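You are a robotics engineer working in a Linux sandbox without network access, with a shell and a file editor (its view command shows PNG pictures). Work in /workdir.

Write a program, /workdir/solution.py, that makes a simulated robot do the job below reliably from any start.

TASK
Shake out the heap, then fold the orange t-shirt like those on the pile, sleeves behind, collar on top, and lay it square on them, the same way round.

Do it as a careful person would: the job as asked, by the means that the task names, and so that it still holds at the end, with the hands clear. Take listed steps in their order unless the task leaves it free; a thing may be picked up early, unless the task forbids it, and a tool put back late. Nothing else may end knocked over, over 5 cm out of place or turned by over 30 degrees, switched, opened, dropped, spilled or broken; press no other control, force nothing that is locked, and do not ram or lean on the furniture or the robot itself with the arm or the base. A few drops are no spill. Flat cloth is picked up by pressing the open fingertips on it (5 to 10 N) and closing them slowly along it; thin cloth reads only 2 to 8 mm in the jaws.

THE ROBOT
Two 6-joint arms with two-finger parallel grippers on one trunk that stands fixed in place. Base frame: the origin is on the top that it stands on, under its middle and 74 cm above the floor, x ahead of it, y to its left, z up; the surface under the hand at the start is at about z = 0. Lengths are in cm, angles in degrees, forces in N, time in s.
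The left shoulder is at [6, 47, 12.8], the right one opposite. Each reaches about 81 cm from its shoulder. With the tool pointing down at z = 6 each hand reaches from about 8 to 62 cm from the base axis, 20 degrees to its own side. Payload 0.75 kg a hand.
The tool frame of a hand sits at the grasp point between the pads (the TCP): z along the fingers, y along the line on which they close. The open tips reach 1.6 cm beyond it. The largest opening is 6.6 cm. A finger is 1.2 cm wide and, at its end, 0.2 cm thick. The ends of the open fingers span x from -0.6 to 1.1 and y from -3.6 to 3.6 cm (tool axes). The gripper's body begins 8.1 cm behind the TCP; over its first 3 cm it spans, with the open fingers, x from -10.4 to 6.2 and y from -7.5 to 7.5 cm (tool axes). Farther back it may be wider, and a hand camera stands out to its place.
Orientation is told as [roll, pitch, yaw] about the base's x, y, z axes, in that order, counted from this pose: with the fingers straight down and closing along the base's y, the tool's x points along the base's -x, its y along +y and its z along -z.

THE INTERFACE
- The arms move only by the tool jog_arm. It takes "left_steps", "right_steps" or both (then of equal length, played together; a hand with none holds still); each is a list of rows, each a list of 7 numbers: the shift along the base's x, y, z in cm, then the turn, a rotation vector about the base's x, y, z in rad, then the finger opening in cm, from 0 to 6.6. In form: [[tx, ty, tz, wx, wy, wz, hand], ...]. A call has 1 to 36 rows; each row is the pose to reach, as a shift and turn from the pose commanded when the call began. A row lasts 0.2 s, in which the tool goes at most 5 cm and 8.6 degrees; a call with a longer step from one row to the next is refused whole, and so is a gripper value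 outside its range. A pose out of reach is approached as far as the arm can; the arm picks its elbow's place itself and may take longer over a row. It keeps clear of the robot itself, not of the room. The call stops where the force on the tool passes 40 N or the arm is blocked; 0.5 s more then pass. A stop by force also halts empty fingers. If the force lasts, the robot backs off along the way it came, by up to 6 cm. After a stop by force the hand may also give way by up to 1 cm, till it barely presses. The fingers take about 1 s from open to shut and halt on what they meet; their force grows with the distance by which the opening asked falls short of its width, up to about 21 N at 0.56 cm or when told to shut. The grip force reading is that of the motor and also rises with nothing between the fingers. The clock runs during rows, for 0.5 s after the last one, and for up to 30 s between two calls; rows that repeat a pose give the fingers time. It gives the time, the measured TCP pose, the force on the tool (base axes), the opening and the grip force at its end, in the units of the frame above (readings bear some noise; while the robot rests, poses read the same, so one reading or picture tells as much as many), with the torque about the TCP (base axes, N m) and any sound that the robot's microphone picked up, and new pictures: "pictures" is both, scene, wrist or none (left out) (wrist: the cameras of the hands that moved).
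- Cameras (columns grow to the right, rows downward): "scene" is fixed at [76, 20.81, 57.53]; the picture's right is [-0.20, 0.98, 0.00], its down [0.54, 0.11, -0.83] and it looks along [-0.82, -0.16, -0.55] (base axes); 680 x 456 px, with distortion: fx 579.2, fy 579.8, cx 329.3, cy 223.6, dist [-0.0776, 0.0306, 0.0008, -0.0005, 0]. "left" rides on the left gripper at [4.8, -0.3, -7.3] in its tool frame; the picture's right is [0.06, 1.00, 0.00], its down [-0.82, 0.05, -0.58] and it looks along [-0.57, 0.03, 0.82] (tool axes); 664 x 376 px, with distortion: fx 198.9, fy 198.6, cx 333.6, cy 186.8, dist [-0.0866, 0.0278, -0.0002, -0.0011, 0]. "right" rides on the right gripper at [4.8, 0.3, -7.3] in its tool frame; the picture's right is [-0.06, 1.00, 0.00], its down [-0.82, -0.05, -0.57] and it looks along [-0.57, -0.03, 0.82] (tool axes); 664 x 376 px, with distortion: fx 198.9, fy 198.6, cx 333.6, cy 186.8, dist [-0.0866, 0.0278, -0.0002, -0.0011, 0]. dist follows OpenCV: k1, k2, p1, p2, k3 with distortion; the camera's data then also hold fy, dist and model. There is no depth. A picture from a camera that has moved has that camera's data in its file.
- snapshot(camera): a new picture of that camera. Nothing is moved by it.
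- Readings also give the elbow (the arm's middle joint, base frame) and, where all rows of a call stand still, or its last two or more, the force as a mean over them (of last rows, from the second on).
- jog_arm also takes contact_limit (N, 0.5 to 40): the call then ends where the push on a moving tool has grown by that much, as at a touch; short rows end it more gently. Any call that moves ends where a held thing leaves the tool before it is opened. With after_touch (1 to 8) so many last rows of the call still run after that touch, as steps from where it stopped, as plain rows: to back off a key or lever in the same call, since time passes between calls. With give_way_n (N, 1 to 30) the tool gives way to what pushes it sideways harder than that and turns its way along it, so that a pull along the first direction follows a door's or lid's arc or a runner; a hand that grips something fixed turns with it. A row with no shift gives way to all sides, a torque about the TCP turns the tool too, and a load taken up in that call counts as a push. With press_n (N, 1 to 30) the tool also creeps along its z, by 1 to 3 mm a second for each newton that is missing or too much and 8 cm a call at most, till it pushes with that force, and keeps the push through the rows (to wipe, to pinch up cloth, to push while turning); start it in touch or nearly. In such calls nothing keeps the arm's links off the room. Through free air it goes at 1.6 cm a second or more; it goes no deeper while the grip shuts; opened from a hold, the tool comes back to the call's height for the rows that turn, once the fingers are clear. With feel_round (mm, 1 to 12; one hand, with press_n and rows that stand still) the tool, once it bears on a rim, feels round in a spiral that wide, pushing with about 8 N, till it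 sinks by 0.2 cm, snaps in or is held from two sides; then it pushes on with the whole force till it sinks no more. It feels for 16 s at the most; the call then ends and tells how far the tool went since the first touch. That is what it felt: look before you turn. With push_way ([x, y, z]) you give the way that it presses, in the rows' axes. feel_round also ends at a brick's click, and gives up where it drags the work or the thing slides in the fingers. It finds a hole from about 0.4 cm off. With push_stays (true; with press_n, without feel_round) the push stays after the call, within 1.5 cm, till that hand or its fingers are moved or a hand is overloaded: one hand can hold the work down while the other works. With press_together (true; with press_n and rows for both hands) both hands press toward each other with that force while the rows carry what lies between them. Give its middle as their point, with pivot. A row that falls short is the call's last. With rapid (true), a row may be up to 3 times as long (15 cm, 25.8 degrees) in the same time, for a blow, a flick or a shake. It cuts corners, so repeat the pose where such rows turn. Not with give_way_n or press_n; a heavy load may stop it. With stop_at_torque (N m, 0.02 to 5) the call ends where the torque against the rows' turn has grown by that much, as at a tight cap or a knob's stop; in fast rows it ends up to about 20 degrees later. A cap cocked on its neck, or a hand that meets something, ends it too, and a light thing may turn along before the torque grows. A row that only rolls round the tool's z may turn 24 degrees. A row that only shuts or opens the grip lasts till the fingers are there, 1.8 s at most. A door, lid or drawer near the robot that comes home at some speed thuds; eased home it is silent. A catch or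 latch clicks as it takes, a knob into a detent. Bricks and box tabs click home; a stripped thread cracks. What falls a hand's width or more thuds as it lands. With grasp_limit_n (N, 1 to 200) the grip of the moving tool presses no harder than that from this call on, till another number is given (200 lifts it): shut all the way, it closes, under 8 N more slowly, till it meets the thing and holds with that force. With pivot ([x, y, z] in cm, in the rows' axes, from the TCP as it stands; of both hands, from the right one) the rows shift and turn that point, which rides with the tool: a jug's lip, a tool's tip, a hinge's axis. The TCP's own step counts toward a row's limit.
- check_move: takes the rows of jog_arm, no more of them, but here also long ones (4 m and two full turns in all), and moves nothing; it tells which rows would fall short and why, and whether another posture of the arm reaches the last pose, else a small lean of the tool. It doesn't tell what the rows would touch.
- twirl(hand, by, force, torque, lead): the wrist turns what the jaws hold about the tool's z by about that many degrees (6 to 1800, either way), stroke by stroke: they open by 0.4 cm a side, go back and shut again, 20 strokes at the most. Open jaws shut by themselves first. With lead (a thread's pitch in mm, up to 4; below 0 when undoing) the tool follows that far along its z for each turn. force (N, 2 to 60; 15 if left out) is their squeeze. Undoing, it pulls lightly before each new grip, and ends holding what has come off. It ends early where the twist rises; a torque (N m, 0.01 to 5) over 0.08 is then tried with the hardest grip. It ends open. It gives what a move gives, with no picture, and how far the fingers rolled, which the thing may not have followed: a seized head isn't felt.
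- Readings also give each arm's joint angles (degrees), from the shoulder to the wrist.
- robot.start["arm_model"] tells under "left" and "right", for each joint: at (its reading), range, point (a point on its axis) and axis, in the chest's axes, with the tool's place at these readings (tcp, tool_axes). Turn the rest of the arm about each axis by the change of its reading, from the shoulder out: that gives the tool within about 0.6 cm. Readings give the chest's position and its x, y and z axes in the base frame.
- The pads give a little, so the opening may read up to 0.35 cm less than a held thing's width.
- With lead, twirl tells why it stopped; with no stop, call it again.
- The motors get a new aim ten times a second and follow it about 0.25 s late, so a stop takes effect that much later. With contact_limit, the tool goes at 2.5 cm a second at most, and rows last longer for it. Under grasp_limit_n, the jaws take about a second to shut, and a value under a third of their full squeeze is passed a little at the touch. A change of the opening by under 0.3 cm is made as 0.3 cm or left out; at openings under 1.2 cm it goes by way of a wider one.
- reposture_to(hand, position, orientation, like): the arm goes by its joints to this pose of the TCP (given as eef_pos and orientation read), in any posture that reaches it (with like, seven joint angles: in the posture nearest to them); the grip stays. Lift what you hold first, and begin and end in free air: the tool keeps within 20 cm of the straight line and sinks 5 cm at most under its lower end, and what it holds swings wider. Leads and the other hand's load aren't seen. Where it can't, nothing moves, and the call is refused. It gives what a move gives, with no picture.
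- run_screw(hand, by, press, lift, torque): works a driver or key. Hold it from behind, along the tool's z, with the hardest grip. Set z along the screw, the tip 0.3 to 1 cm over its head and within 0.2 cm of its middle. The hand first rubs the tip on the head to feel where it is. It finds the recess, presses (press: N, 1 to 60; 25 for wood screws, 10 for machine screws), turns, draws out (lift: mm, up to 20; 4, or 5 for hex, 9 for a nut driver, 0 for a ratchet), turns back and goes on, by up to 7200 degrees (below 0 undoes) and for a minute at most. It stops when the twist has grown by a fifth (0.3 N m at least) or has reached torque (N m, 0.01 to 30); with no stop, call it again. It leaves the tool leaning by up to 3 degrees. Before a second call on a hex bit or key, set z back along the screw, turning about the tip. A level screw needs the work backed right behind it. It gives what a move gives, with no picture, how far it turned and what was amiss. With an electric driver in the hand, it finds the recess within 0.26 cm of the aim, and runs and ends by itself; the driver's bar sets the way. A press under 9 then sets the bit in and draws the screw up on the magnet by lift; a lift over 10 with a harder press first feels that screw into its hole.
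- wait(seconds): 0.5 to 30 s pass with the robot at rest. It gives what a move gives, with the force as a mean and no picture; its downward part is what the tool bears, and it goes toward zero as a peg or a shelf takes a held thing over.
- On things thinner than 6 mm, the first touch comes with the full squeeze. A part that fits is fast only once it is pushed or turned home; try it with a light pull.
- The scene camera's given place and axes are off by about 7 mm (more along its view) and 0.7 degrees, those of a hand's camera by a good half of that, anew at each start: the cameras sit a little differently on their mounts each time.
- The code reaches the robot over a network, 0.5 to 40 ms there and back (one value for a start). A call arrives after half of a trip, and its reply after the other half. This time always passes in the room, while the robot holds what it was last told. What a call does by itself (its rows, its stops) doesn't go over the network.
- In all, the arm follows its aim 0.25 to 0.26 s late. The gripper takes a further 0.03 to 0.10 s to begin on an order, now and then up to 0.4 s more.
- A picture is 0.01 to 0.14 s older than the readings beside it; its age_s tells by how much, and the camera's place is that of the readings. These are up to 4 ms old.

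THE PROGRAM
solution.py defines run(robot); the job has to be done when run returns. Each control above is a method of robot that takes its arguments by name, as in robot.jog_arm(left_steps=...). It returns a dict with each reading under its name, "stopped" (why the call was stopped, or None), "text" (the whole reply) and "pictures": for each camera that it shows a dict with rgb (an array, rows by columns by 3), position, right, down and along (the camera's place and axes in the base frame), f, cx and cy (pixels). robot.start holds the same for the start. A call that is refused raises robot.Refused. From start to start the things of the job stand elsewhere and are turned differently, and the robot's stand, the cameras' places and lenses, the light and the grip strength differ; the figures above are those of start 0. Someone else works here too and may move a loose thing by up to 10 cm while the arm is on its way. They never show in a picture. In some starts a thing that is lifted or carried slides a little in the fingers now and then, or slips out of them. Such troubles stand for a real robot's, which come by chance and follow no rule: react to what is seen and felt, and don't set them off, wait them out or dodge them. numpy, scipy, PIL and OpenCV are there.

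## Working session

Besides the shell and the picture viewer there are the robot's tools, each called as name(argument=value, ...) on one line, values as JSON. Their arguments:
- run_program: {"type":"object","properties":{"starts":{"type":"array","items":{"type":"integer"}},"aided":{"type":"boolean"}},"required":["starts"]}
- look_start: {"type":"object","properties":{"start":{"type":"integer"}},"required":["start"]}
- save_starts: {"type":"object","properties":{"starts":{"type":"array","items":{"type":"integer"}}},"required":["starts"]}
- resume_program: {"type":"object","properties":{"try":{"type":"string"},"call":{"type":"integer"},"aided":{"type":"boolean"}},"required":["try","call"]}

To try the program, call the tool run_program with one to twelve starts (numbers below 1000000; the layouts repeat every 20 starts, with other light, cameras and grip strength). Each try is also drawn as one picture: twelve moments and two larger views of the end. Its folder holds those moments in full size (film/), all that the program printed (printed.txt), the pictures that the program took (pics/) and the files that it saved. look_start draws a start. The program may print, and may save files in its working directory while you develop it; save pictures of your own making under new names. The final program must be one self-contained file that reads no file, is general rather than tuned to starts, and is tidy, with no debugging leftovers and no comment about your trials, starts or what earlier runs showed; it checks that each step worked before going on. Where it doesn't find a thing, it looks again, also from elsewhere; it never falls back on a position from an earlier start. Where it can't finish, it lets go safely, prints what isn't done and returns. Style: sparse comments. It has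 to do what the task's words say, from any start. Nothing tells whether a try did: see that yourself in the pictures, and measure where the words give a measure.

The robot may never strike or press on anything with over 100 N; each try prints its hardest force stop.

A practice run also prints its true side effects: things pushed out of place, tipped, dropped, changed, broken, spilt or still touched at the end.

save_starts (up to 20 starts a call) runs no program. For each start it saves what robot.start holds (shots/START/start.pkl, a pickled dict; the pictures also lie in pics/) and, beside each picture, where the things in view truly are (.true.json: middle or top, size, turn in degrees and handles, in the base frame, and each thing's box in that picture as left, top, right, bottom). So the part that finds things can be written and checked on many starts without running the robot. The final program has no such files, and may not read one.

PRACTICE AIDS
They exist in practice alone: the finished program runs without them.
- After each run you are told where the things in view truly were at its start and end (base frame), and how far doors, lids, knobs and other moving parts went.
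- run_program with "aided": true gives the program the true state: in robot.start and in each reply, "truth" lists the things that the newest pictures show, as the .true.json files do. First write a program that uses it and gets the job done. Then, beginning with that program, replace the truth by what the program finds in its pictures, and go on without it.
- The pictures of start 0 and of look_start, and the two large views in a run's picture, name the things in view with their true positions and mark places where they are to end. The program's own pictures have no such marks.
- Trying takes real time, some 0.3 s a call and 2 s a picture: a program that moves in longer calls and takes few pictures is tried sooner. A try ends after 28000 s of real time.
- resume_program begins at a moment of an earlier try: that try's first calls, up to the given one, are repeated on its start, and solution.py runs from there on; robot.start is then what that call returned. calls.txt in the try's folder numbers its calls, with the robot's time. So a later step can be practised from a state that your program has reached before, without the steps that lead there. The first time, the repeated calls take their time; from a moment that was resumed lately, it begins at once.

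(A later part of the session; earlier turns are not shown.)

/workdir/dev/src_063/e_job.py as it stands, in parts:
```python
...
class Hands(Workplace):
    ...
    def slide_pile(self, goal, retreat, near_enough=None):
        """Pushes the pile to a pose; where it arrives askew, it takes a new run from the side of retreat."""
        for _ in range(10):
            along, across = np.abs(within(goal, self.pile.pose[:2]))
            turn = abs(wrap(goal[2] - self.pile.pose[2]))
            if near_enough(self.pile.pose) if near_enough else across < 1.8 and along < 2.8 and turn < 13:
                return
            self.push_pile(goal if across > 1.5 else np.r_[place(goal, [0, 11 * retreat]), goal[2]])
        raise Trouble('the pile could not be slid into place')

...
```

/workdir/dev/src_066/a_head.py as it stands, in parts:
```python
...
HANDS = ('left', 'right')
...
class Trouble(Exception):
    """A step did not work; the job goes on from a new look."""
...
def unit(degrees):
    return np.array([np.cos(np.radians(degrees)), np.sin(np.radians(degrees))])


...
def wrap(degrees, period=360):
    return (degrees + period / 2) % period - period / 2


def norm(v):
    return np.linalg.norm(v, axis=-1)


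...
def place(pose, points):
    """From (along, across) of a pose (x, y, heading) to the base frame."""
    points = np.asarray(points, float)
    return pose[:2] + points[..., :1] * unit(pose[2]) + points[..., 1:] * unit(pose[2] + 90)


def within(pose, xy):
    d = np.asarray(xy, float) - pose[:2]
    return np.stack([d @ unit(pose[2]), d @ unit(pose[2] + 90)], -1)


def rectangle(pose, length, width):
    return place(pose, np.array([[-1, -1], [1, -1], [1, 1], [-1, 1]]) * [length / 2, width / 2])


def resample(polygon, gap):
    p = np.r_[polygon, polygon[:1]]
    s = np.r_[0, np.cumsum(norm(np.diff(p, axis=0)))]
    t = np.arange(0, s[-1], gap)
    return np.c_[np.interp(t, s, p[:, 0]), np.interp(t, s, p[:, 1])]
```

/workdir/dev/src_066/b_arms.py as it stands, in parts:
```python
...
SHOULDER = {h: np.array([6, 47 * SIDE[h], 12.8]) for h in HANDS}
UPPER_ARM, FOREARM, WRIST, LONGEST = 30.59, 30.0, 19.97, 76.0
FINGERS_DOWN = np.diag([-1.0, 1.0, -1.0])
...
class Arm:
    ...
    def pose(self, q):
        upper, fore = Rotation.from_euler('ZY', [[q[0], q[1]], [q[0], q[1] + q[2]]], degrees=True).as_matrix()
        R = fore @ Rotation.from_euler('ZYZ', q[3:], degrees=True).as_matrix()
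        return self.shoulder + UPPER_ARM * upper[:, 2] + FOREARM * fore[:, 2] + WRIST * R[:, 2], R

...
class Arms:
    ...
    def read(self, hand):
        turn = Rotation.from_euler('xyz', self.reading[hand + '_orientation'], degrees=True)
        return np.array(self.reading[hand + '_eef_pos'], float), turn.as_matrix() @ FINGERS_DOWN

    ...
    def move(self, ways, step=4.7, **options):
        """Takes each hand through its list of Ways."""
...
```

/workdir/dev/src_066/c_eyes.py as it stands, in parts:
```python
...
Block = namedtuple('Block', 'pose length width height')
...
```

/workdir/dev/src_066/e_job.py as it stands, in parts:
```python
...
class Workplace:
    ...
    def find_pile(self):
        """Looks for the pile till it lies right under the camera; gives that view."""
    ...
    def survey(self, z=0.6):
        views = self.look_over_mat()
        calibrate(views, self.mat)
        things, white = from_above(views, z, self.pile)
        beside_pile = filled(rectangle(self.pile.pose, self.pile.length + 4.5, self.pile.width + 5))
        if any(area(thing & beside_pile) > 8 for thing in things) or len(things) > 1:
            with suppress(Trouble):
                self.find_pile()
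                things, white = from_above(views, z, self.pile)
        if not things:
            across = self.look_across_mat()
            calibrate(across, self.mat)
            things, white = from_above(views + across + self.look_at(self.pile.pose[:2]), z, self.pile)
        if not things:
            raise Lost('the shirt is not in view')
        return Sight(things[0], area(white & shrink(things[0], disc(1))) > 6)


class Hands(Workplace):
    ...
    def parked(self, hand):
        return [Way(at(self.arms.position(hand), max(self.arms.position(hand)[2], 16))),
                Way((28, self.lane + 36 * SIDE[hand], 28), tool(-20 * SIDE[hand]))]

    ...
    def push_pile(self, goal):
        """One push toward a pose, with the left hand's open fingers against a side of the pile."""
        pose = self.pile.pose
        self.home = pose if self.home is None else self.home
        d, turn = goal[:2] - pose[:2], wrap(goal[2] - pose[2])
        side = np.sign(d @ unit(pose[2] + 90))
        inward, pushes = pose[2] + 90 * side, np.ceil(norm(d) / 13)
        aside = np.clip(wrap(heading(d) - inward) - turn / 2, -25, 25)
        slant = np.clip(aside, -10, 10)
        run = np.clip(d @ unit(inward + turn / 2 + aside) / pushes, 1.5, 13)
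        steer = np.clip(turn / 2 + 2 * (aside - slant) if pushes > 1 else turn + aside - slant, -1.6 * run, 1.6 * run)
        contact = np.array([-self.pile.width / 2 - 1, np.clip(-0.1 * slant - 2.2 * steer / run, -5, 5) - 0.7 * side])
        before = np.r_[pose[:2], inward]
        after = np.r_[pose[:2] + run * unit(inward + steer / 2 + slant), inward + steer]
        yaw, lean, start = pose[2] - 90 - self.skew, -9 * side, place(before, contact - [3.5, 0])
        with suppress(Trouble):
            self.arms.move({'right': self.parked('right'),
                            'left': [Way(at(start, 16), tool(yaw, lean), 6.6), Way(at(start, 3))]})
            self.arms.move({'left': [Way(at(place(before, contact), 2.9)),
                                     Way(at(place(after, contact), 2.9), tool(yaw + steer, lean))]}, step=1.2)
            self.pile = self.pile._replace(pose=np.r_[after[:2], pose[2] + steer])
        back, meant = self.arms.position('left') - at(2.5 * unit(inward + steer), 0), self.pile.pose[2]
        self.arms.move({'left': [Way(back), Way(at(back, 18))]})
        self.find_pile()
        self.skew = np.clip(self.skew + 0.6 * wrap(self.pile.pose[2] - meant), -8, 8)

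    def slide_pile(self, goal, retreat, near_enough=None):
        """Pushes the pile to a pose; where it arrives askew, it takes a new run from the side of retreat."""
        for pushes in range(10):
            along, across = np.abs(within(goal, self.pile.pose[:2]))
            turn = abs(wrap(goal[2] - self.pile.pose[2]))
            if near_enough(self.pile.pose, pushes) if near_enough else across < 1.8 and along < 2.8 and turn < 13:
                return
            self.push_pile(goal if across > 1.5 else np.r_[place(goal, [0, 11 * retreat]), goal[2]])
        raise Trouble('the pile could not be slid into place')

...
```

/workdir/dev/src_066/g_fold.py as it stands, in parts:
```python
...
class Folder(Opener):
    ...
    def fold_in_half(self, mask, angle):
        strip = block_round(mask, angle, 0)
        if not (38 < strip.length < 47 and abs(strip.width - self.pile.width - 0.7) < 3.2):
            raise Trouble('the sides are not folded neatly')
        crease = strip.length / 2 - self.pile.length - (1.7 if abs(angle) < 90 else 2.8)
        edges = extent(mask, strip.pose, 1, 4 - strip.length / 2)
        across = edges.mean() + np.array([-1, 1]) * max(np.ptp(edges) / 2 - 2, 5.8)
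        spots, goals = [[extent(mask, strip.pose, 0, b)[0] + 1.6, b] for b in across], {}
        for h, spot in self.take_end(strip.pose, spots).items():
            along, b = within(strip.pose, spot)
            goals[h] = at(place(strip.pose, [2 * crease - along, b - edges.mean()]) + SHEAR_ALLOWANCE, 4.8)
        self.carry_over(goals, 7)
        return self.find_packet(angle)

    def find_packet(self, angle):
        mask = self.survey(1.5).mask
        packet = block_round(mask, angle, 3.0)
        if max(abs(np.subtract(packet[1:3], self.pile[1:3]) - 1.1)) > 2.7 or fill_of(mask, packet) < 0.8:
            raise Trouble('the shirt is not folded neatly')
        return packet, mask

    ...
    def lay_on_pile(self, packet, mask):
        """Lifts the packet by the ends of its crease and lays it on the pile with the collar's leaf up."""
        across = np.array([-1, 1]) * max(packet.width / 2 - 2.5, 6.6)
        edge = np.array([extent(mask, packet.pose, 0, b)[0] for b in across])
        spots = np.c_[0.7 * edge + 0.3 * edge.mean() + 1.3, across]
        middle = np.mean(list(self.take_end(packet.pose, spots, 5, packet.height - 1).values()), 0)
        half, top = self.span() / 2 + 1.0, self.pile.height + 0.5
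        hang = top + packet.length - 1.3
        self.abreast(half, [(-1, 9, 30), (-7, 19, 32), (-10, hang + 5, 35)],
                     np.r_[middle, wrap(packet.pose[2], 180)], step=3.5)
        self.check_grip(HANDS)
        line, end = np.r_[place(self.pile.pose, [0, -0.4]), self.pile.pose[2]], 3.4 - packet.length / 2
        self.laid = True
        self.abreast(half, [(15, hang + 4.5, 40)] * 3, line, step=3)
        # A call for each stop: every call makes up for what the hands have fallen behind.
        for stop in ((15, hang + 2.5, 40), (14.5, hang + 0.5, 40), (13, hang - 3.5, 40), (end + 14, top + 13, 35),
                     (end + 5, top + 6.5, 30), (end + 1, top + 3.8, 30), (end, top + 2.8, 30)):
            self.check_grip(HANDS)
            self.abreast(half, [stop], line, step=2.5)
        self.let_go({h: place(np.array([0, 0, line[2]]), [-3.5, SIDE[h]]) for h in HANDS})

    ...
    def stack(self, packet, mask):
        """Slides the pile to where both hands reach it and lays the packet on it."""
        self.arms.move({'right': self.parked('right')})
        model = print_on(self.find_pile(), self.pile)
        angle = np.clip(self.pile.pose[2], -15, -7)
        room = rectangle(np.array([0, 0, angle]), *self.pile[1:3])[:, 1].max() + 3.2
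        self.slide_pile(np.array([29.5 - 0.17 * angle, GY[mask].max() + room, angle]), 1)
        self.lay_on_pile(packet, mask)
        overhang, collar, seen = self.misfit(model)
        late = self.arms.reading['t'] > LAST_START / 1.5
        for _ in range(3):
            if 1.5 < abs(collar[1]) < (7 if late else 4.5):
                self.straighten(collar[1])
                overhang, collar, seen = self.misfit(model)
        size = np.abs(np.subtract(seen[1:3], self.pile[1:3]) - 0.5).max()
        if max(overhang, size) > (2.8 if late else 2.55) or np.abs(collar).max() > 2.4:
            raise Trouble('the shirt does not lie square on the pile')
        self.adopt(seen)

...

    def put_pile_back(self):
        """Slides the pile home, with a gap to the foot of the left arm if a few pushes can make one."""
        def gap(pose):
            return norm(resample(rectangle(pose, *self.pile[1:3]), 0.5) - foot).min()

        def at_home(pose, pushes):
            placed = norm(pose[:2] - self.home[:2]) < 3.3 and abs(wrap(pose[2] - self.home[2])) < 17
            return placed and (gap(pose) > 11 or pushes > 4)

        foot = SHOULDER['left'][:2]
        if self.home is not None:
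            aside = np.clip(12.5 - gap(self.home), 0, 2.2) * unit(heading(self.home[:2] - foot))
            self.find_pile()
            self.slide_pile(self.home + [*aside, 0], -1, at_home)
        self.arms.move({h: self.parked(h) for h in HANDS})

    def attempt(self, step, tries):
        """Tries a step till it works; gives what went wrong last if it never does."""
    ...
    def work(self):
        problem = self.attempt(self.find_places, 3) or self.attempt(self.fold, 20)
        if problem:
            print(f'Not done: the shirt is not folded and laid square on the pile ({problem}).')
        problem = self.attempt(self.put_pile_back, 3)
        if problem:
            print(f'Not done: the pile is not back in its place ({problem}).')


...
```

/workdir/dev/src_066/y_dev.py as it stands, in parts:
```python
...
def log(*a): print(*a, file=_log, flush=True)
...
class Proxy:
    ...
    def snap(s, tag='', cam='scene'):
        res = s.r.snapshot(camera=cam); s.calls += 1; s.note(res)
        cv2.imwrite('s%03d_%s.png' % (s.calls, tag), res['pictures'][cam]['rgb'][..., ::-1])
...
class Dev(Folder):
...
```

```bash
cd /workdir && python3 - <<'EOF'
def sub(f, a, b):
    s = open('src/' + f).read(); assert s.count(a) == 1, (f, a, s.count(a)); open('src/' + f, 'w').write(s.replace(a, b))
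sub('b_arms.py', """UPPER_ARM, FOREARM""", """LEFT_FOOT = SHOULDER['left'][:2]
UPPER_ARM, FOREARM""")
s = open('src/e_job.py').read()
a, b = s.index("        contact = np.array([-self.pile.width / 2 - 1"), s.index("        with suppress(Trouble):\n            self.arms.move({'right': self.parked('right'),")
s = s[:a] + """        contact = np.array([-self.pile.width / 2 - 1, np.clip(-0.1 * slant - 2.2 * steer / run, -5, 5) - 0.7 * side])
        before = np.r_[pose[:2], inward]
        while norm(place(before, contact - [3.5, 0]) - LEFT_FOOT) < 18.5:  # the hand needs room beside its own arm
            contact[1] -= 0.2 * side
            run, slant = min(run, 6), 0
            steer = -(contact[1] + 0.7 * side) * run / 2.2
        after = np.r_[pose[:2] + run * unit(inward + steer / 2 + slant), inward + steer]
        yaw, lean, start = pose[2] - 90 - self.skew, -9 * side, place(before, contact - [3.5, 0])
""" + s[b:]
open('src/e_job.py', 'w').write(s)
sub('e_job.py', "for pushes in range(10):", "for _ in range(10):")
sub('e_job.py', "near_enough(self.pile.pose, pushes)", "near_enough(self.pile.pose)")
s = open('src/g_fold.py').read()
a, b = s.index("    def put_pile_back"), s.index("        self.arms.move({h: self.parked(h) for h in HANDS})\n\n    def attempt")
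s = s[:a] + '''    def put_pile_back(self):
        """Slides the pile home, shifted and turned a little where it would touch the foot of the left arm."""
        def gap(pose):
            return norm(resample(rectangle(pose, *self.pile[1:3]), 0.2) - LEFT_FOOT).min()

        def at_home(pose):
            off = pose - self.home - aside / 5
            return norm(off[:2]) < 3.3 and abs(wrap(off[2])) < 17 and gap(pose) > 11

        if self.home is not None:
            steps = np.array([1, 1, 5])
            slope = np.array([gap(self.home + d) - gap(self.home - d) for d in np.diag(steps)])
            aside = np.clip(13.3 - gap(self.home), 0, 3) * steps * slope / norm(slope)
            self.find_pile()
            self.slide_pile(self.home + aside, -1, at_home)
''' + s[b:]
open('src/g_fold.py', 'w').write(s)
sub('g_fold.py', "the pile is not back in its place ({problem})", "the pile is not back in its place, clear of the arm ({problem})")
sub('g_fold.py', "(1.7 if abs(angle) < 90 else 2.8)", "(1.3 if abs(angle) < 90 else 2.0)")
sub('g_fold.py', "self.pile[1:3]) - 1.1)) > 2.7", "self.pile[1:3]) - [0.5, 1.1])) > 2.7")
sub('g_fold.py', "3.4 - packet.length / 2", "3.7 - packet.length / 2")
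sub('g_fold.py', "size = np.abs(np.subtract(seen[1:3], self.pile[1:3]) - 0.5).max()", "size = np.abs(np.subtract(seen[1:3], self.pile[1:3]) - [0, 0.3]).max()")
EOF
cat > src/z5.py <<'EOF'
S = {109: {'mat': [31.44, -7.39, -0.1, 48.25, 55.38], 'off': [[-0.43, -0.49, 0.29, 2.41, 1.85, 4.26], [-0.83, -0.19, -0.3, 1.53, 1.7, 2.4]], 'home': None, 'pile': ([24.2, 26.9, 12.8], 21.8, 17.8, 3.7)},
     87: {'mat': [37.26, -6.97, -0.23, 47.89, 54.86], 'off': [[-0.6, 0.16, 0.57, 2.58, -2.37, -4.36], [0.23, 0.4, 0.04, 0.53, -0.47, -0.83]], 'home': np.array([25.9, 35.0, 17.7]), 'pile': ([28.67, 16.15, -2.95], 21.9, 20.82, 5.82)}}
def run(robot):
    k = 109 if robot.start['t'] < 300 else 87; D = S[k]; job = Dev(robot)
    job.mat, job.home = np.array(D['mat']), D['home']; job.pile = Block(np.array(D['pile'][0]), *D['pile'][1:])
    job.arms.arm['left'].offsets, job.arms.arm['right'].offsets = np.array(D['off']); job.lane = job.mat[1] - 3.5
    if k == 87:
        log('RESULT', job.attempt(job.put_pile_back, 3))
    else:
        angle = -7; room = rectangle(np.array([0, 0, angle]), *job.pile[1:3])[:, 1].max() + 3.2
        job.slide_pile(np.array([29.5 - 0.17 * angle, -0.8 + room, angle]), 1)
    job.px.snap('end')
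EOF
awk 'length>120{print FILENAME": "FNR": "length}' src/[a-x]_*.py; tools/build.sh z1 && python3 tools/kin.py; tools/build.sh z5
```

```text
(32, -7.5) (25.5, 26.5, 12) 0 t 218 []
(32, -7.5) (25.5, 26.5, 12) 180 t 175 []
(42, 2.5) (32.6, 45.7, 11) 0 t 209 []
(42, 2.5) (32.6, 45.7, 11) 180 t 177 []
(42, -7.5) (31.8, 26.6, 22) 0 t 199 []
(42, -7.5) (31.8, 26.6, 22) 180 t 153 [('carry_over', 'jump', 'left', array([23., -3.,  9.]), array([-68.,  26.,  98., -39.,  13.,  48.]), array([-67.,  32., 102., -90.,  15., 101.]))]
(42, -7.5) (35.4, 35, -20) 0 t 201 []
(42, -7.5) (35.4, 35, -20) 180 t 167 []
(42, 2.5) (31.5, 34.9, 22) 0 t 197 []
(42, 2.5) (31.5, 34.9, 22) 180 t 165 []
```

resume_program(try="066_start109", call=99)

```text
start 109: the program ran to its end; ended at 328 s after 21 calls; force stops 0; side effects: club pile was pushed out of place; picture: runs/068_start109/film.png
truly, at the start (base frame, cm): orange t-shirt middle [18.5, -3.0, 3.2], its own corners (two of the hem, then the upper outer ends) [[25.5, -2.8, 0.2], [19.4, -2.9, 0.2], [15.5, 6.6, 0.1], [24.2, -11.0, 0.5]], the middle of its top edge [10.1, -3.2, 0.3], 19% lying open; slip trailer bottle middle [38.5, -38.8, 4.2], turned -90.0 degrees; purple towel middle [30.5, -55.8, 2.4], its own corners [[22.3, -57.4, 0.7], [32.9, -48.2, 0.8], [44.0, -58.1, 0.7], [24.3, -66.0, 1.0]], 30% lying open; trailer lid middle [30.8, -38.8, 1.3], turned -90.0 degrees; teal tray middle [32.0, -56.5, 2.0], turned 0.0 degrees; trailer nozzle middle [25.0, -38.8, 1.7], turned -90.0 degrees; folded orange t-shirt middle [25.5, 26.5, 3.1], turned -78.0 degrees; folded orange t-shirt middle [25.7, 26.3, 1.0], turned -80.0 degrees; nozzle cap middle [20.2, -38.8, 1.0], turned -90.0 degrees; shirt basket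 middle [54.0, 32.7, 3.0], turned -95.0 degrees; clay pat middle [76.0, -47.5, 13.4], turned -79.0 degrees; clay pat middle [76.0, -40.0, 13.4], turned -79.0 degrees; clay pat middle [76.0, -55.0, 13.4], turned -81.0 degrees; round sponge middle [77.0, -66.0, 13.4]
truly, at the end (base frame, cm): orange t-shirt middle [32.7, -10.0, 1.6], its own corners (two of the hem, then the upper outer ends) [[25.3, -8.2, 3.0], [24.4, -16.9, 1.9], [32.6, -10.1, 0.9], [28.1, -9.1, 2.2]], the middle of its top edge [19.7, -11.2, 0.2], 29% lying open; purple towel middle [30.5, -55.8, 2.4], its own corners [[22.3, -57.4, 0.7], [32.9, -48.2, 0.8], [44.0, -58.1, 0.7], [24.3, -66.0, 1.0]], 30% lying open; slip trailer bottle middle [38.5, -38.8, 4.2], turned -90.0 degrees; trailer lid middle [30.8, -38.8, 1.3], turned -90.0 degrees; trailer nozzle middle [25.0, -38.8, 1.7], turned -90.0 degrees; teal tray middle [32.0, -56.5, 2.0], turned 0.0 degrees; nozzle cap middle [20.2, -38.8, 1.0], turned -90.0 degrees; folded orange t-shirt middle [30.5, 12.4, 3.1], turned -90.0 degrees; folded orange t-shirt middle [30.8, 12.8, 1.0], turned -90.0 degrees
```

```bash
cd /workdir; grep -v "\[look\]" runs/068_start109/log.txt | cut -c1-130
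```

```text
#1 [push_pile] t=276.2 r=3 n=13 l [24.3 39.7  4.1] [ -1 -12 -71] F[0 0 3] w6.57 | r [ 28.3 -47.2  27.8] [-1  0 23] F[4 1 3] w6.61
#2 [push_pile] t=278.6 r=7 n=9 l [25.9 30.9  2.4] [ -1 -10 -74] F[-5  5  4] w6.57
#3 [push_pile] t=280.1 r=8 n=5 l [25.5 32.6 17.6] [ -2 -11 -75] F[ 0  0 -3] w6.57
PILE [24.6 21.8  3.3] [21.8 17.8  3.7] true None
#5 [push_pile] t=286.4 r=16 n=14 l [22.9 34.5  3.5] [ -1 -11 -77] F[1 0 2] w6.57 | r [ 28.4 -47.2  27.7] [-2 -1 23] F[0 0 0] w6.61
#6 [push_pile] t=289.7 r=21 n=14 l [25.2 20.7  2.4] [ -2 -10 -72] F[-4  4  1] w6.57
#7 [push_pile] t=291.3 r=23 n=5 l [24.7 22.6 17.3] [ -3 -10 -73] F[ 1  1 -3] w6.57
PILE [26.7 11.8  7.4] [21.8 17.8  3.7] true None
#9 [push_pile] t=297.7 r=31 n=14 l [24.3 -2.6  2.8] [ -2   7 -74] F[ 1 -2  2] w6.57 | r [ 28.4 -47.1  27.8] [-2 -1 23] F[-1 -1 -3]
#10 [push_pile] t=301.4 r=41 n=16 l [23.2 14.7  1.9] [ -1   7 -94] F[ 4 -7 -1] w6.57
#11 [push_pile] t=303.1 r=42 n=5 l [22.8 11.9 17.1] [ -2   8 -95] F[ 1  0 -4] w6.57
PILE [28.8 25.5 -9.2] [21.8 17.8  3.7] true None
#13 [push_pile] t=310.1 r=49 n=16 l [27.6 39.5  4.4] [ -1 -11 -91] F[1 1 2] w6.57 | r [ 28.6 -47.1  27.9] [-2 -1 23] F[-2 -1 -2] w
#14 [push_pile] t=312.8 r=53 n=11 l [25.5 28.5  2.4] [ -1 -11 -80] F[-3  4  3] w6.57
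#15 [push_pile] t=314.4 r=54 n=5 l [25.6 30.3 17.2] [ -2 -11 -82] F[ 1  0 -3] w6.57
PILE [28.9 19.5 -0.6] [21.8 17.8  3.7] true None
#17 [push_pile] t=321.1 r=61 n=15 l [28.5 32.4  3.5] [ -1 -11 -82] F[1 0 2] w6.57 | r [ 28.6 -47.1  27.8] [-2  0 23] F[-2 -1 -2] w
#18 [push_pile] t=323.8 r=66 n=11 l [29.3 22.   2.5] [ -1 -11 -80] F[-3  4  1] w6.57
#19 [push_pile] t=325.4 r=68 n=5 l [29.2 24.  17. ] [ -2 -10 -80] F[ 0 -1 -4] w6.57
PILE [29.4 12.8  0.1] [21.8 17.8  3.7] true None
```

```bash
cd /workdir && python3 - <<'EOF'
f='src/e_job.py'; s=open(f).read(); a="side = np.sign(d @ unit(pose[2] + 90))"; assert s.count(a)==1
open(f,'w').write(s.replace(a,"side = 1 if d @ unit(pose[2] + 90) > 0 else -1"))
EOF
tools/build.sh z5
```

```text
(no output)
```

resume_program(try="063_start87", call=142)

```text
start 87: the program ran to its end; ended at 695 s after 130 calls; force stops 0; side effects: club shirt is still touched; picture: runs/069_start87/film.png
truly, at the start (base frame, cm): orange t-shirt middle [23.8, -0.8, 3.2], its own corners (two of the hem, then the upper outer ends) [[24.7, 2.5, 0.1], [26.0, -3.3, 0.2], [25.9, -12.8, 0.1], [18.6, 3.8, 0.1]], the middle of its top edge [24.8, -2.5, 5.5], 19% lying open; slip trailer bottle middle [43.5, -38.8, 4.2], turned -90.0 degrees; purple towel middle [35.5, -55.8, 2.4], its own corners [[27.3, -57.4, 0.7], [37.9, -48.2, 0.8], [49.0, -58.1, 0.7], [29.3, -66.0, 1.0]], 30% lying open; trailer lid middle [35.8, -38.8, 1.3], turned -90.0 degrees; teal tray middle [37.0, -56.5, 2.0], turned 0.0 degrees; trailer nozzle middle [30.0, -38.8, 1.7], turned -90.0 degrees; nozzle cap middle [25.2, -38.8, 1.0], turned -90.0 degrees; folded orange t-shirt middle [26.7, 33.8, 3.1], turned -73.0 degrees; folded orange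 t-shirt middle [27.0, 33.4, 1.0], turned -75.0 degrees; shirt basket middle [59.6, 34.0, 3.0], turned -94.0 degrees; clay pat middle [81.0, -47.5, 13.4], turned -79.0 degrees; clay pat middle [81.0, -40.0, 13.4], turned -79.0 degrees; clay pat middle [81.0, -55.0, 13.4], turned -81.0 degrees
truly, at the end (base frame, cm): orange t-shirt middle [20.6, 30.7, 5.7], its own corners (two of the hem, then the upper outer ends) [[29.8, 39.5, 4.3], [26.8, 29.3, 6.2], [17.0, 28.0, 4.8], [27.1, 31.9, 4.8]], the middle of its top edge [32.6, 32.6, 4.3], 27% lying open; folded orange t-shirt middle [23.2, 30.9, 3.1], turned -82.0 degrees; trailer nozzle middle [30.0, -38.8, 1.7], turned -90.0 degrees; nozzle cap middle [25.2, -38.8, 1.0], turned -90.0 degrees; purple towel middle [35.5, -55.8, 2.4], its own corners [[27.3, -57.4, 0.7], [37.9, -48.2, 0.8], [49.0, -58.1, 0.7], [29.3, -66.0, 1.0]], 30% lying open; trailer lid middle [35.8, -38.8, 1.3], turned -90.0 degrees; folded orange t-shirt middle [28.0, 32.6, 1.0], turned -84.0 degrees; teal tray middle [37.0, -56.5, 2.0], turned 0.0 degrees; slip trailer bottle middle [43.5, -38.8, 4.2], turned -90.0 degrees
```

```bash
cd /workdir; grep -v "\[look\]" runs/069_start87/log.txt | cut -c1-130
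```

```text
PILE [28.7 16.2 -3.1] [21.9 20.8  5.8] true None
#2 [push_pile] t=374.3 r=4 n=16 l [30.2  1.8  3.9] [ -5   9 -97] F[ 1 -1  2] w6.59 | r [ 27.7 -46.9  28.7] [ 0  0 18] F[3 0 3] w3.
#3 [push_pile] t=377.2 r=19 n=12 l [33.4 14.2  2.5] [ -5  10 -83] F[ 5 -8 -2] w6.59
#4 [push_pile] t=378.8 r=23 n=5 l [34.4 11.8 17.9] [ -5  10 -84] F[-1  1 -3] w6.59
PILE [28.7 24.6 11. ] [21.9 20.8  5.8] true None
#6 [push_pile] t=385.1 r=28 n=14 l [32.9 11.3  4.2] [ -5   9 -83] F[ 1 -1  1] w6.59 | r [ 27.6 -46.8  28.4] [-1  0 19] F[2 1 3] w3
#7 [push_pile] t=388.0 r=45 n=12 l [32.8 22.8  2.5] [ -4  10 -74] F[ 5 -6 -1] w6.59
#8 [push_pile] t=389.5 r=49 n=5 l [33.7 20.8 18. ] [ -5  10 -75] F[ 0  0 -2] w6.59
PILE [26.8 32.7 19.6] [21.9 20.8  5.8] true None
#10 [push_pile] t=395.7 r=53 n=13 l [24.  47.2  4. ] [ -2 -12 -73] F[1 0 1] w6.59 | r [ 27.7 -46.8  28.2] [ 0  0 19] F[-2  0  0] w
#11 [push_pile] t=398.2 r=63 n=10 l [27.9 38.6  2.9] [ -2 -10 -79] F[-4  2  0] w6.59
#12 [push_pile] t=399.8 r=66 n=5 l [27.3 40.6 18. ] [ -2 -11 -80] F[ 0  0 -3] w6.59
PILE [27.1 28.8  5.2] [21.9 20.8  5.8] true None
#14 [push_pile] t=405.9 r=71 n=14 l [28.2 14.1  3.8] [ -4   9 -83] F[ 1 -1  1] w6.59 | r [ 27.8 -46.6  28.1] [ 0  0 19] F[-2 -1  1
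#15 [push_pile] t=408.1 r=79 n=8 l [28.9 21.9  2.7] [ -4  10 -81] F[ 4 -6 -2] w6.59
#16 [push_pile] t=409.6 r=83 n=5 l [29.2 19.8 18. ] [ -5  11 -82] F[-1  0 -2] w6.59
PILE [26.1 32.6 11.8] [21.9 20.8  5.8] true None
#18 [push_pile] t=416.0 r=90 n=13 l [24.7 47.1  4.5] [ -2 -13 -79] F[1 0 2] w6.59 | r [ 27.8 -46.7  28. ] [ 0  0 19] F[ 3 -1  2] w
#19 [push_pile] t=418.5 r=101 n=10 l [25.5 38.   2.5] [ -2 -10 -80] F[-4  2  0] w6.59
#20 [push_pile] t=420.0 r=106 n=5 l [25.1 40.1 18.1] [ -3 -10 -82] F[ 0  0 -2] w6.59
PILE [26.2 28.6  3.7] [21.9 20.8  5.8] true None
#22 [push_pile] t=426.2 r=113 n=14 l [27.8 13.8  3.8] [ -4   9 -84] F[1 0 2] w6.59 | r [ 27.8 -46.7  28. ] [ 0  0 19] F[ 1  0 -2] 
#23 [push_pile] t=428.5 r=126 n=9 l [28.6 22.3  2.5] [ -4  10 -80] F[ 4 -6 -2] w6.59
#24 [push_pile] t=430.0 r=132 n=5 l [28.8 20.2 18. ] [ -4  10 -81] F[ 0  0 -3] w6.59
PILE [25.3 32.8 12.4] [21.9 20.8  5.8] true None
#26 [push_pile] t=436.4 r=139 n=13 l [24.4 47.5  3.9] [ -2 -12 -78] F[0 0 2] w6.59 | r [ 27.6 -46.8  28.1] [ 0  0 19] F[-1  0 -2] 
#27 [push_pile] t=439.0 r=153 n=10 l [26.5 38.2  2.9] [ -3 -10 -82] F[-4  2  0] w6.59
#28 [push_pile] t=440.5 r=159 n=5 l [26.3 40.2 18.5] [ -3 -11 -84] F[ 0  0 -2] w6.59
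PILE [25.6 28.5  1. ] [21.9 20.8  5.8] true None
#30 [push_pile] t=446.9 r=165 n=14 l [27.8 13.6  3.8] [ -5   9 -86] F[ 1 -1  2] w6.59 | r [ 27.6 -46.7  28.2] [ 0  0 19] F[ 0  0 -
#31 [push_pile] t=449.2 r=177 n=9 l [29.  22.6  2.6] [ -4  10 -79] F[ 3 -6 -1] w6.59
#32 [push_pile] t=450.8 r=183 n=5 l [29.2 20.4 18. ] [ -4  11 -80] F[ 0  1 -4] w6.59
PILE [24.9 32.7 13.1] [21.9 20.8  5.8] true None
#34 [push_pile] t=457.0 r=189 n=13 l [24.4 47.5  4. ] [ -2 -12 -77] F[2 0 2] w6.59 | r [ 27.7 -46.7  28.2] [ 0  0 19] F[-1  1  0] 
#35 [push_pile] t=459.6 r=202 n=10 l [26.8 38.2  2.8] [ -2 -11 -83] F[-4  3  1] w6.59
#36 [push_pile] t=461.1 r=207 n=5 l [26.9 40.2 18.1] [ -3 -11 -84] F[ 0  0 -4] w6.59
PILE [25.  28.4 -0.3] [21.9 20.8  5.8] true None
#38 [push_pile] t=467.3 r=213 n=14 l [27.2 13.7  4. ] [ -5  10 -87] F[ 0 -1  2] w6.59 | r [ 27.8 -46.8  28.2] [-1  0 19] F[1 0 2] 
#39 [push_pile] t=469.8 r=228 n=10 l [28.9 22.8  2.5] [ -4  10 -78] F[ 4 -5 -1] w6.59
#40 [push_pile] t=471.4 r=233 n=5 l [29.3 20.4 18.2] [ -4  10 -80] F[ 0  0 -4] w6.59
PILE [24.1 32.8 13.1] [21.9 20.8  5.8] true None
TROUBLE Trouble('the pile could not be slid into place')
#43 [put_down] t=477.4 r=240 n=5 l [17.7 34.  24.8] [-1 -8 -4] F[ 1 -3  3] w3.9 | r [ 27.9 -46.8  24.2] [-1  0 19] F[5 1 2] w4.02
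PILE [24.3 32.7 13.9] [21.9 20.8  5.8] true None
#45 [push_pile] t=481.7 r=244 n=13 l [23.9 47.5  4. ] [ -2 -12 -76] F[2 0 3] w6.59 | r [ 27.6 -47.   28. ] [ 0  0 19] F[-4 -1 -3] 
#46 [push_pile] t=484.3 r=256 n=10 l [27.5 38.5  2.8] [ -2 -10 -83] F[-4  3  0] w6.59
#47 [push_pile] t=485.8 r=262 n=5 l [27.2 40.5 17.7] [ -2 -11 -85] F[ 0 -2 -3] w6.59
PILE [24.7 28.7  1.1] [21.9 20.8  5.8] true None
#49 [push_pile] t=492.2 r=269 n=14 l [26.7 14.2  3.7] [ -4   9 -86] F[ 0 -2  2] w6.59 | r [ 27.6 -46.7  28.2] [ 0  0 19] F[-2  0 -
#50 [push_pile] t=494.3 r=281 n=8 l [28.4 22.7  2.7] [ -4  10 -79] F[ 4 -6 -2] w6.59
#51 [push_pile] t=495.8 r=287 n=5 l [28.5 20.5 17.9] [ -4  10 -80] F[ 1  0 -3] w6.59
PILE [24.  32.9 12.8] [21.9 20.8  5.8] true None
#53 [push_pile] t=502.0 r=294 n=13 l [24.5 47.9  4.1] [ -2 -12 -77] F[2 1 2] w6.59 | r [ 27.7 -46.6  28.2] [ 0  0 19] F[-3  1 -3] 
#54 [push_pile] t=504.5 r=307 n=10 l [27.  38.4  2.7] [ -2 -11 -86] F[-4  3  1] w6.59
#55 [push_pile] t=506.0 r=312 n=5 l [27.3 40.5 17.9] [ -2 -12 -88] F[ 0 -1 -4] w6.59
PILE [23.9 29.  -1. ] [21.9 20.8  5.8] true None
#57 [push_pile] t=512.6 r=318 n=15 l [26.2 14.2  3.9] [ -4   9 -88] F[ 1 -1  2] w6.59 | r [ 27.7 -46.7  28.2] [ 0  0 19] F[0 0 1] 
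#58 [push_pile] t=515.1 r=330 n=10 l [28.1 23.   2.6] [ -4  10 -80] F[ 4 -5 -2] w6.59
#59 [push_pile] t=516.6 r=336 n=5 l [28.4 20.9 17.9] [ -4  11 -81] F[ 0  1 -3] w6.59
PILE [23.4 33.1 12. ] [21.9 20.8  5.8] true None
#61 [push_pile] t=522.8 r=342 n=13 l [24.4 47.9  4.2] [ -2 -12 -78] F[0 0 1] w6.59 | r [ 27.8 -46.7  28.1] [ 0  0 19] F[1 0 1] w4.
#62 [push_pile] t=524.9 r=350 n=8 l [26.1 41.7  2.7] [ -2 -11 -82] F[-5  1  0] w6.59
#63 [push_pile] t=526.5 r=355 n=5 l [25.9 43.7 18. ] [ -2 -12 -84] F[ 0  0 -3] w6.59
PILE [23.5 32.2  4.4] [21.9 20.8  5.8] true None
#65 [push_pile] t=532.9 r=362 n=14 l [24.4 46.7  3.8] [ -2 -12 -84] F[1 1 2] w6.59 | r [ 27.9 -46.8  28.1] [-1  0 19] F[ 4 -1  3] 
#66 [push_pile] t=535.4 r=374 n=10 l [24.7 37.4  3. ] [ -2 -10 -88] F[-3  3  0] w6.59
#67 [push_pile] t=536.9 r=380 n=5 l [24.7 39.5 18.1] [ -2 -11 -89] F[ 0  0 -4] w6.59
PILE [23.1 27.7 -0.8] [21.9 20.8  5.8] true None
#69 [push_pile] t=543.5 r=387 n=15 l [24.6 12.8  3.9] [ -5   9 -90] F[ 0 -2  1] w6.59 | r [ 27.7 -46.7  28.1] [ 0  0 19] F[2 0 0] 
#70 [push_pile] t=546.3 r=401 n=11 l [27.  23.1  2.7] [ -3  10 -80] F[ 6 -8 -2] w6.59
#71 [push_pile] t=547.8 r=409 n=5 l [27.4 20.9 17.6] [ -4  10 -82] F[ 0 -2 -3] w6.59
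PILE [23.1 33.2 12.8] [21.9 20.8  5.8] true None
#73 [push_pile] t=554.3 r=417 n=13 l [24.4 48.1  4. ] [ -2 -12 -78] F[0 1 2] w6.59 | r [ 27.6 -46.7  28.1] [ 0  0 19] F[ 0  0 -2] 
#74 [push_pile] t=556.5 r=424 n=8 l [26.1 41.5  2.8] [ -2 -11 -84] F[-4  1  0] w6.59
#75 [push_pile] t=558.0 r=429 n=5 l [25.6 43.7 18.3] [ -2 -12 -86] F[ 1  1 -4] w6.59
PILE [23.1 31.8  3.6] [21.9 20.8  5.8] true None
#77 [push_pile] t=564.7 r=436 n=15 l [24.5 46.4  4. ] [ -1 -12 -86] F[ 0 -1  2] w6.59 | r [ 27.7 -46.7  28.2] [ 0  0 19] F[-3  0 -
#78 [push_pile] t=567.3 r=449 n=10 l [24.9 36.9  2.8] [ -2 -10 -90] F[-3  3  0] w6.59
#79 [push_pile] t=568.8 r=454 n=5 l [24.8 39.1 17.9] [ -3 -11 -91] F[ 0  0 -3] w6.59
PILE [22.8 27.4 -5.7] [21.9 20.8  5.8] true None
#81 [push_pile] t=575.4 r=461 n=15 l [23.7 12.7  3.8] [ -5   9 -93] F[ 1 -1  2] w6.59 | r [ 27.8 -46.8  28.2] [ 0  0 19] F[-2  0 -
#82 [push_pile] t=578.1 r=476 n=11 l [27.7 22.9  2.8] [ -3  10 -81] F[ 6 -8 -2] w6.59
#83 [push_pile] t=579.6 r=483 n=5 l [27.8 21.4 17.8] [ -4  11 -82] F[ 0  0 -3] w6.59
PILE [22.9 33.1 12. ] [21.9 20.8  5.8] true None
TROUBLE Trouble('the pile could not be slid into place')
#86 [put_down] t=585.9 r=491 n=5 l [16.4 33.7 25. ] [-3 -7 -4] F[ 1 -3  4] w3.98 | r [ 28.  -46.8  24.2] [ 0  1 19] F[4 1 2] w4.02
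PILE [22.8 33.  13.7] [21.9 20.8  5.8] true None
#88 [push_pile] t=590.3 r=497 n=13 l [24.3 48.6  3.8] [ -2 -12 -77] F[1 0 3] w6.59 | r [ 27.5 -46.8  28. ] [ 0  0 19] F[-1 -1 -3] 
#89 [push_pile] t=592.4 r=506 n=8 l [26.8 40.7  3.2] [ -2 -10 -84] F[-4  2  1] w6.59
#90 [push_pile] t=594.0 r=511 n=5 l [26.6 42.8 17.8] [ -2 -12 -86] F[ 1 -1 -4] w6.59
PILE [22.9 31.1  3.3] [21.9 20.8  5.8] true None
#92 [push_pile] t=600.3 r=517 n=14 l [24.4 45.6  3.9] [ -1 -12 -86] F[1 0 3] w6.59 | r [ 27.6 -46.7  28.2] [ 0  0 19] F[-3 -1 -2] 
#93 [push_pile] t=602.8 r=528 n=10 l [24.9 36.4  3. ] [ -3 -10 -90] F[-4  2  0] w6.59
#94 [push_pile] t=604.3 r=534 n=5 l [25.3 38.4 17.9] [ -3 -11 -92] F[ 0  1 -4] w6.59
PILE [22.7 27.  -5.6] [21.9 20.8  5.8] true None
#96 [push_pile] t=610.9 r=541 n=15 l [23.3 12.   3.9] [ -5   9 -93] F[ 1 -2  2] w6.59 | r [ 27.8 -46.7  28.2] [ 0  0 19] F[0 0 0] 
#97 [push_pile] t=613.8 r=557 n=12 l [27.9 23.1  2.6] [ -3   9 -80] F[ 5 -6 -2] w6.59
#98 [push_pile] t=615.3 r=567 n=5 l [28.  21.3 18.3] [ -4  10 -82] F[ 0  0 -3] w6.59
PILE [22.7 33.2 15.8] [21.9 20.8  5.8] true None
#100 [push_pile] t=621.5 r=576 n=13 l [24.1 48.9  3.9] [ -2 -12 -76] F[1 1 2] w6.59 | r [ 27.8 -46.7  28.1] [ 0  0 19] F[-2  0 -3]
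#101 [push_pile] t=623.8 r=585 n=9 l [27.3 41.2  2.9] [ -2 -11 -85] F[-3  2  1] w6.59
#102 [push_pile] t=625.3 r=590 n=5 l [27.5 43.5 17.9] [ -2 -12 -86] F[ 1  0 -2] w6.59
PILE [22.9 31.1  8.1] [21.9 20.8  5.8] true None
#104 [push_pile] t=631.9 r=597 n=15 l [24.7 45.8  4. ] [ -1 -12 -86] F[1 0 3] w6.59 | r [ 27.8 -46.8  28.2] [ 0  0 19] F[0 0 0] w4
#105 [push_pile] t=634.4 r=608 n=10 l [25.9 36.5  2.8] [ -2 -10 -93] F[-4  2  1] w6.59
#106 [push_pile] t=635.9 r=614 n=5 l [26.  38.8 17.9] [ -2 -11 -94] F[-1  0 -3] w6.59
PILE [22.7 27.3 -4. ] [21.9 20.8  5.8] true None
#108 [push_pile] t=642.6 r=621 n=15 l [24.3 12.5  3.9] [ -5   9 -95] F[ 0 -2  2] w6.59 | r [ 27.9 -46.7  28.1] [ 0  0 19] F[ 3 -1 
#109 [push_pile] t=645.5 r=634 n=12 l [27.8 23.1  2.7] [ -3   9 -82] F[ 8 -9 -2] w6.55
#110 [push_pile] t=647.0 r=642 n=5 l [28.  21.  17.9] [ -4  10 -85] F[ 0  0 -2] w6.59
PILE [23.3 33.4 12.6] [21.9 20.8  5.8] true None
#112 [push_pile] t=653.7 r=670 n=14 l [24.4 48.5  4.3] [ -2 -12 -81] F[2 0 3] w6.59 | r [ 27.8 -46.7  28.1] [ 0  0 19] F[2 1 0] w4
#113 [push_pile] t=655.8 r=681 n=8 l [26.2 41.5  2.6] [ -2 -11 -87] F[-4  1  0] w6.59
#114 [push_pile] t=657.3 r=687 n=5 l [26.2 43.5 18.3] [ -2 -12 -88] F[ 0  0 -3] w6.59
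PILE [23.3 32.   4. ] [21.9 20.8  5.8] true None
#116 [push_pile] t=663.9 r=699 n=15 l [24.4 46.2  4.1] [ -1 -12 -89] F[1 1 2] w6.59 | r [ 27.7 -46.7  28.1] [-1  0 19] F[3 0 0] w4
#117 [push_pile] t=666.2 r=711 n=9 l [25.1 37.4  2.6] [ -2 -11 -92] F[-4  3  1] w6.59
#118 [push_pile] t=667.8 r=717 n=5 l [25.2 39.5 18.3] [ -3 -11 -93] F[ 0  0 -3] w6.59
PILE [22.9 28.4 -7.1] [21.9 20.8  5.8] true None
#120 [push_pile] t=674.4 r=723 n=15 l [23.8 13.3  3.8] [ -5   9 -96] F[ 1 -1  2] w6.59 | r [ 27.6 -46.8  28.1] [-1  0 19] F[ 1  0 
#121 [push_pile] t=677.2 r=734 n=11 l [27.2 22.7  3. ] [ -3   9 -86] F[ 6 -8  0] w6.55
#122 [push_pile] t=678.8 r=742 n=5 l [26.9 20.8 17.5] [ -5  10 -87] F[ 0  0 -4] w6.59
PILE [23.4 33.4  9.3] [21.9 20.8  5.8] true None
#124 [push_pile] t=685.4 r=769 n=14 l [24.6 48.1  4.1] [ -2 -12 -83] F[ 1 -1  3] w6.59 | r [ 27.6 -46.8  28.2] [ 0  0 19] F[-3  0 
#125 [push_pile] t=687.5 r=778 n=8 l [25.3 41.6  2.9] [ -2 -11 -87] F[-4  2  0] w6.59
#126 [push_pile] t=689.0 r=785 n=5 l [25.3 43.9 17.9] [ -2 -12 -88] F[ 0  0 -4] w6.59
PILE [23.4 32.   5.3] [21.9 20.8  5.8] true None
TROUBLE Trouble('the pile could not be slid into place')
#129 [put_down] t=695.0 r=812 n=4 l [16.1 30.3 24.6] [-1 -4 -4] F[ 1 -3  2] w3.9 | r [ 27.8 -46.7  24.1] [ 0  0 19] F[4 0 3] w4.02
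RESULT the pile could not be slid into place
```

```bash
cd /workdir && python3 - <<'EOF'
s = open('src/e_job.py').read()
a, b = s.index("        before = np.r_[pose[:2], inward]\n"), s.index("        with suppress(Trouble):\n            self.arms.move({'right': self.parked('right'),")
s = s[:a] + """        before, standoff = np.r_[pose[:2], inward], np.array([-3.5, 0])
        while norm(place(before, contact) - LEFT_FOOT) < 17.8:  # the hand needs room beside its own arm
            contact[1] -= 0.2 * side
            run, slant = min(run, 6), 0
            steer = -(contact[1] + 0.7 * side) * run / 2.2
        while norm(place(before, contact + standoff) - LEFT_FOOT) < 18.5:
            standoff[1] -= 0.2 * side
        after = np.r_[pose[:2] + run * unit(inward + steer / 2 + slant), inward + steer]
        yaw, lean, start = pose[2] - 90 - self.skew, -9 * side, place(before, contact + standoff)
""" + s[b:]
open('src/e_job.py', 'w').write(s)
s = open('src/g_fold.py').read()
a, b = s.index("    def put_pile_back"), s.index("    def attempt")
s = s[:a] + '''    def slide_home(self):
        """Slides the pile to where it was; near the foot of the left arm it stops a little short."""
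        def gap(pose):
            return norm(resample(rectangle(pose, *self.pile[1:3]), 0.5) - LEFT_FOOT).min()

        def at_home(pose):
            return norm(pose[:2] - self.home[:2]) < 3.3 + short / 6 and abs(wrap(pose[2] - self.home[2])) < 17

        short = np.clip(13.5 - gap(self.home), 0, 3.2)
        first, last = (np.r_[place(self.home, [short / 3, -share * short]), self.home[2]] for share in (1, 0.6))
        self.find_pile()
        if short > 1:
            self.slide_pile(first, -1, lambda pose: abs(within(first, pose[:2])[1]) < 1.6)
        self.slide_pile(last, -1, at_home)
        if gap(self.pile.pose) < 10.5:
            raise Trouble('it may touch the foot of the left arm')

    def put_pile_back(self):
        if self.home is not None:
            self.slide_home()
        self.arms.move({h: self.parked(h) for h in HANDS})

''' + s[b:]
s = s.replace("the pile is not back in its place, clear of the arm ({problem})", "the pile is not back as it was ({problem})")
open('src/g_fold.py', 'w').write(s)
EOF
awk 'length>120{print FILENAME": "FNR": "length}' src/[a-x]_*.py; sed -i "s/job.attempt(job.put_pile_back, 3)/job.attempt(job.put_pile_back, 1)/" src/z5.py; tools/build.sh z5
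```

```text
(no output)
```

resume_program(try="063_start87", call=142)

```text
start 87: the program ran to its end; ended at 393 s after 11 calls; force stops 0; side effects: none; picture: runs/070_start87/film.png
truly, at the start (base frame, cm): orange t-shirt middle [23.8, -0.8, 3.2], its own corners (two of the hem, then the upper outer ends) [[24.7, 2.5, 0.1], [26.0, -3.3, 0.2], [25.9, -12.8, 0.1], [18.6, 3.8, 0.1]], the middle of its top edge [24.8, -2.5, 5.5], 19% lying open; slip trailer bottle middle [43.5, -38.8, 4.2], turned -90.0 degrees; purple towel middle [35.5, -55.8, 2.4], its own corners [[27.3, -57.4, 0.7], [37.9, -48.2, 0.8], [49.0, -58.1, 0.7], [29.3, -66.0, 1.0]], 30% lying open; trailer lid middle [35.8, -38.8, 1.3], turned -90.0 degrees; teal tray middle [37.0, -56.5, 2.0], turned 0.0 degrees; trailer nozzle middle [30.0, -38.8, 1.7], turned -90.0 degrees; nozzle cap middle [25.2, -38.8, 1.0], turned -90.0 degrees; folded orange t-shirt middle [26.7, 33.8, 3.1], turned -73.0 degrees; folded orange t-shirt middle [27.0, 33.4, 1.0], turned -75.0 degrees; shirt basket middle [59.6, 34.0, 3.0], turned -94.0 degrees; clay pat middle [81.0, -47.5, 13.4], turned -79.0 degrees; clay pat middle [81.0, -40.0, 13.4], turned -79.0 degrees; clay pat middle [81.0, -55.0, 13.4], turned -81.0 degrees
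truly, at the end (base frame, cm): orange t-shirt middle [25.6, 30.0, 5.7], its own corners (two of the hem, then the upper outer ends) [[32.8, 40.4, 4.4], [32.0, 29.6, 6.4], [22.8, 26.7, 4.8], [31.6, 32.5, 4.7]], the middle of its top edge [37.0, 33.9, 4.3], 28% lying open; folded orange t-shirt middle [27.4, 30.7, 3.1], turned -71.0 degrees; folded orange t-shirt middle [27.7, 30.7, 1.0], turned -71.0 degrees; trailer nozzle middle [30.0, -38.8, 1.7], turned -90.0 degrees; nozzle cap middle [25.2, -38.8, 1.0], turned -90.0 degrees; purple towel middle [35.5, -55.8, 2.4], its own corners [[27.3, -57.4, 0.7], [37.9, -48.2, 0.8], [49.0, -58.1, 0.7], [29.3, -66.0, 1.0]], 30% lying open; trailer lid middle [35.8, -38.8, 1.3], turned -90.0 degrees; teal tray middle [37.0, -56.5, 2.0], turned 0.0 degrees; slip trailer bottle middle [43.5, -38.8, 4.2], turned -90.0 degrees; shirt basket middle [59.6, 34.0, 3.0], turned -94.0 degrees
```

```bash
cd /workdir; grep -v "\[look\]" runs/070_start87/log.txt | cut -c1-100 | head -50
```

```text
PILE [28.7 16.2 -3.1] [21.9 20.8  5.8] true None
#2 [push_pile] t=374.3 r=3 n=16 l [30.   1.8  3.9] [ -5   8 -97] F[ 1 -1  2] w6.59 | r [ 27.7 -46.9 
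#3 [push_pile] t=377.0 r=16 n=11 l [32.5 13.5  2.5] [ -4  10 -86] F[ 5 -8 -2] w6.59
#4 [push_pile] t=378.6 r=19 n=5 l [33.4 11.1 17.9] [ -5  11 -86] F[-1  1 -3] w6.59
PILE [28.7 24.2  7.9] [21.9 20.8  5.8] true None
#6 [push_pile] t=384.9 r=24 n=14 l [32.8 10.8  4.1] [ -5   9 -85] F[ 1 -1  1] w6.59 | r [ 27.6 -46.8
#7 [push_pile] t=387.6 r=35 n=11 l [32.9 22.   2.5] [ -4  10 -75] F[ 5 -6 -1] w6.59
#8 [push_pile] t=389.1 r=39 n=5 l [33.8 19.9 17.9] [ -4  10 -77] F[ 0  0 -2] w6.59
PILE [27.1 31.9 18.2] [21.9 20.8  5.8] true None
#10 [put_pile_back] t=393.3 r=42 n=4 l [26.7 26.1 28.9] [ -2   1 -24] F[ 0 -1  1] w6.59 | r [ 27.7 -
RESULT None
```

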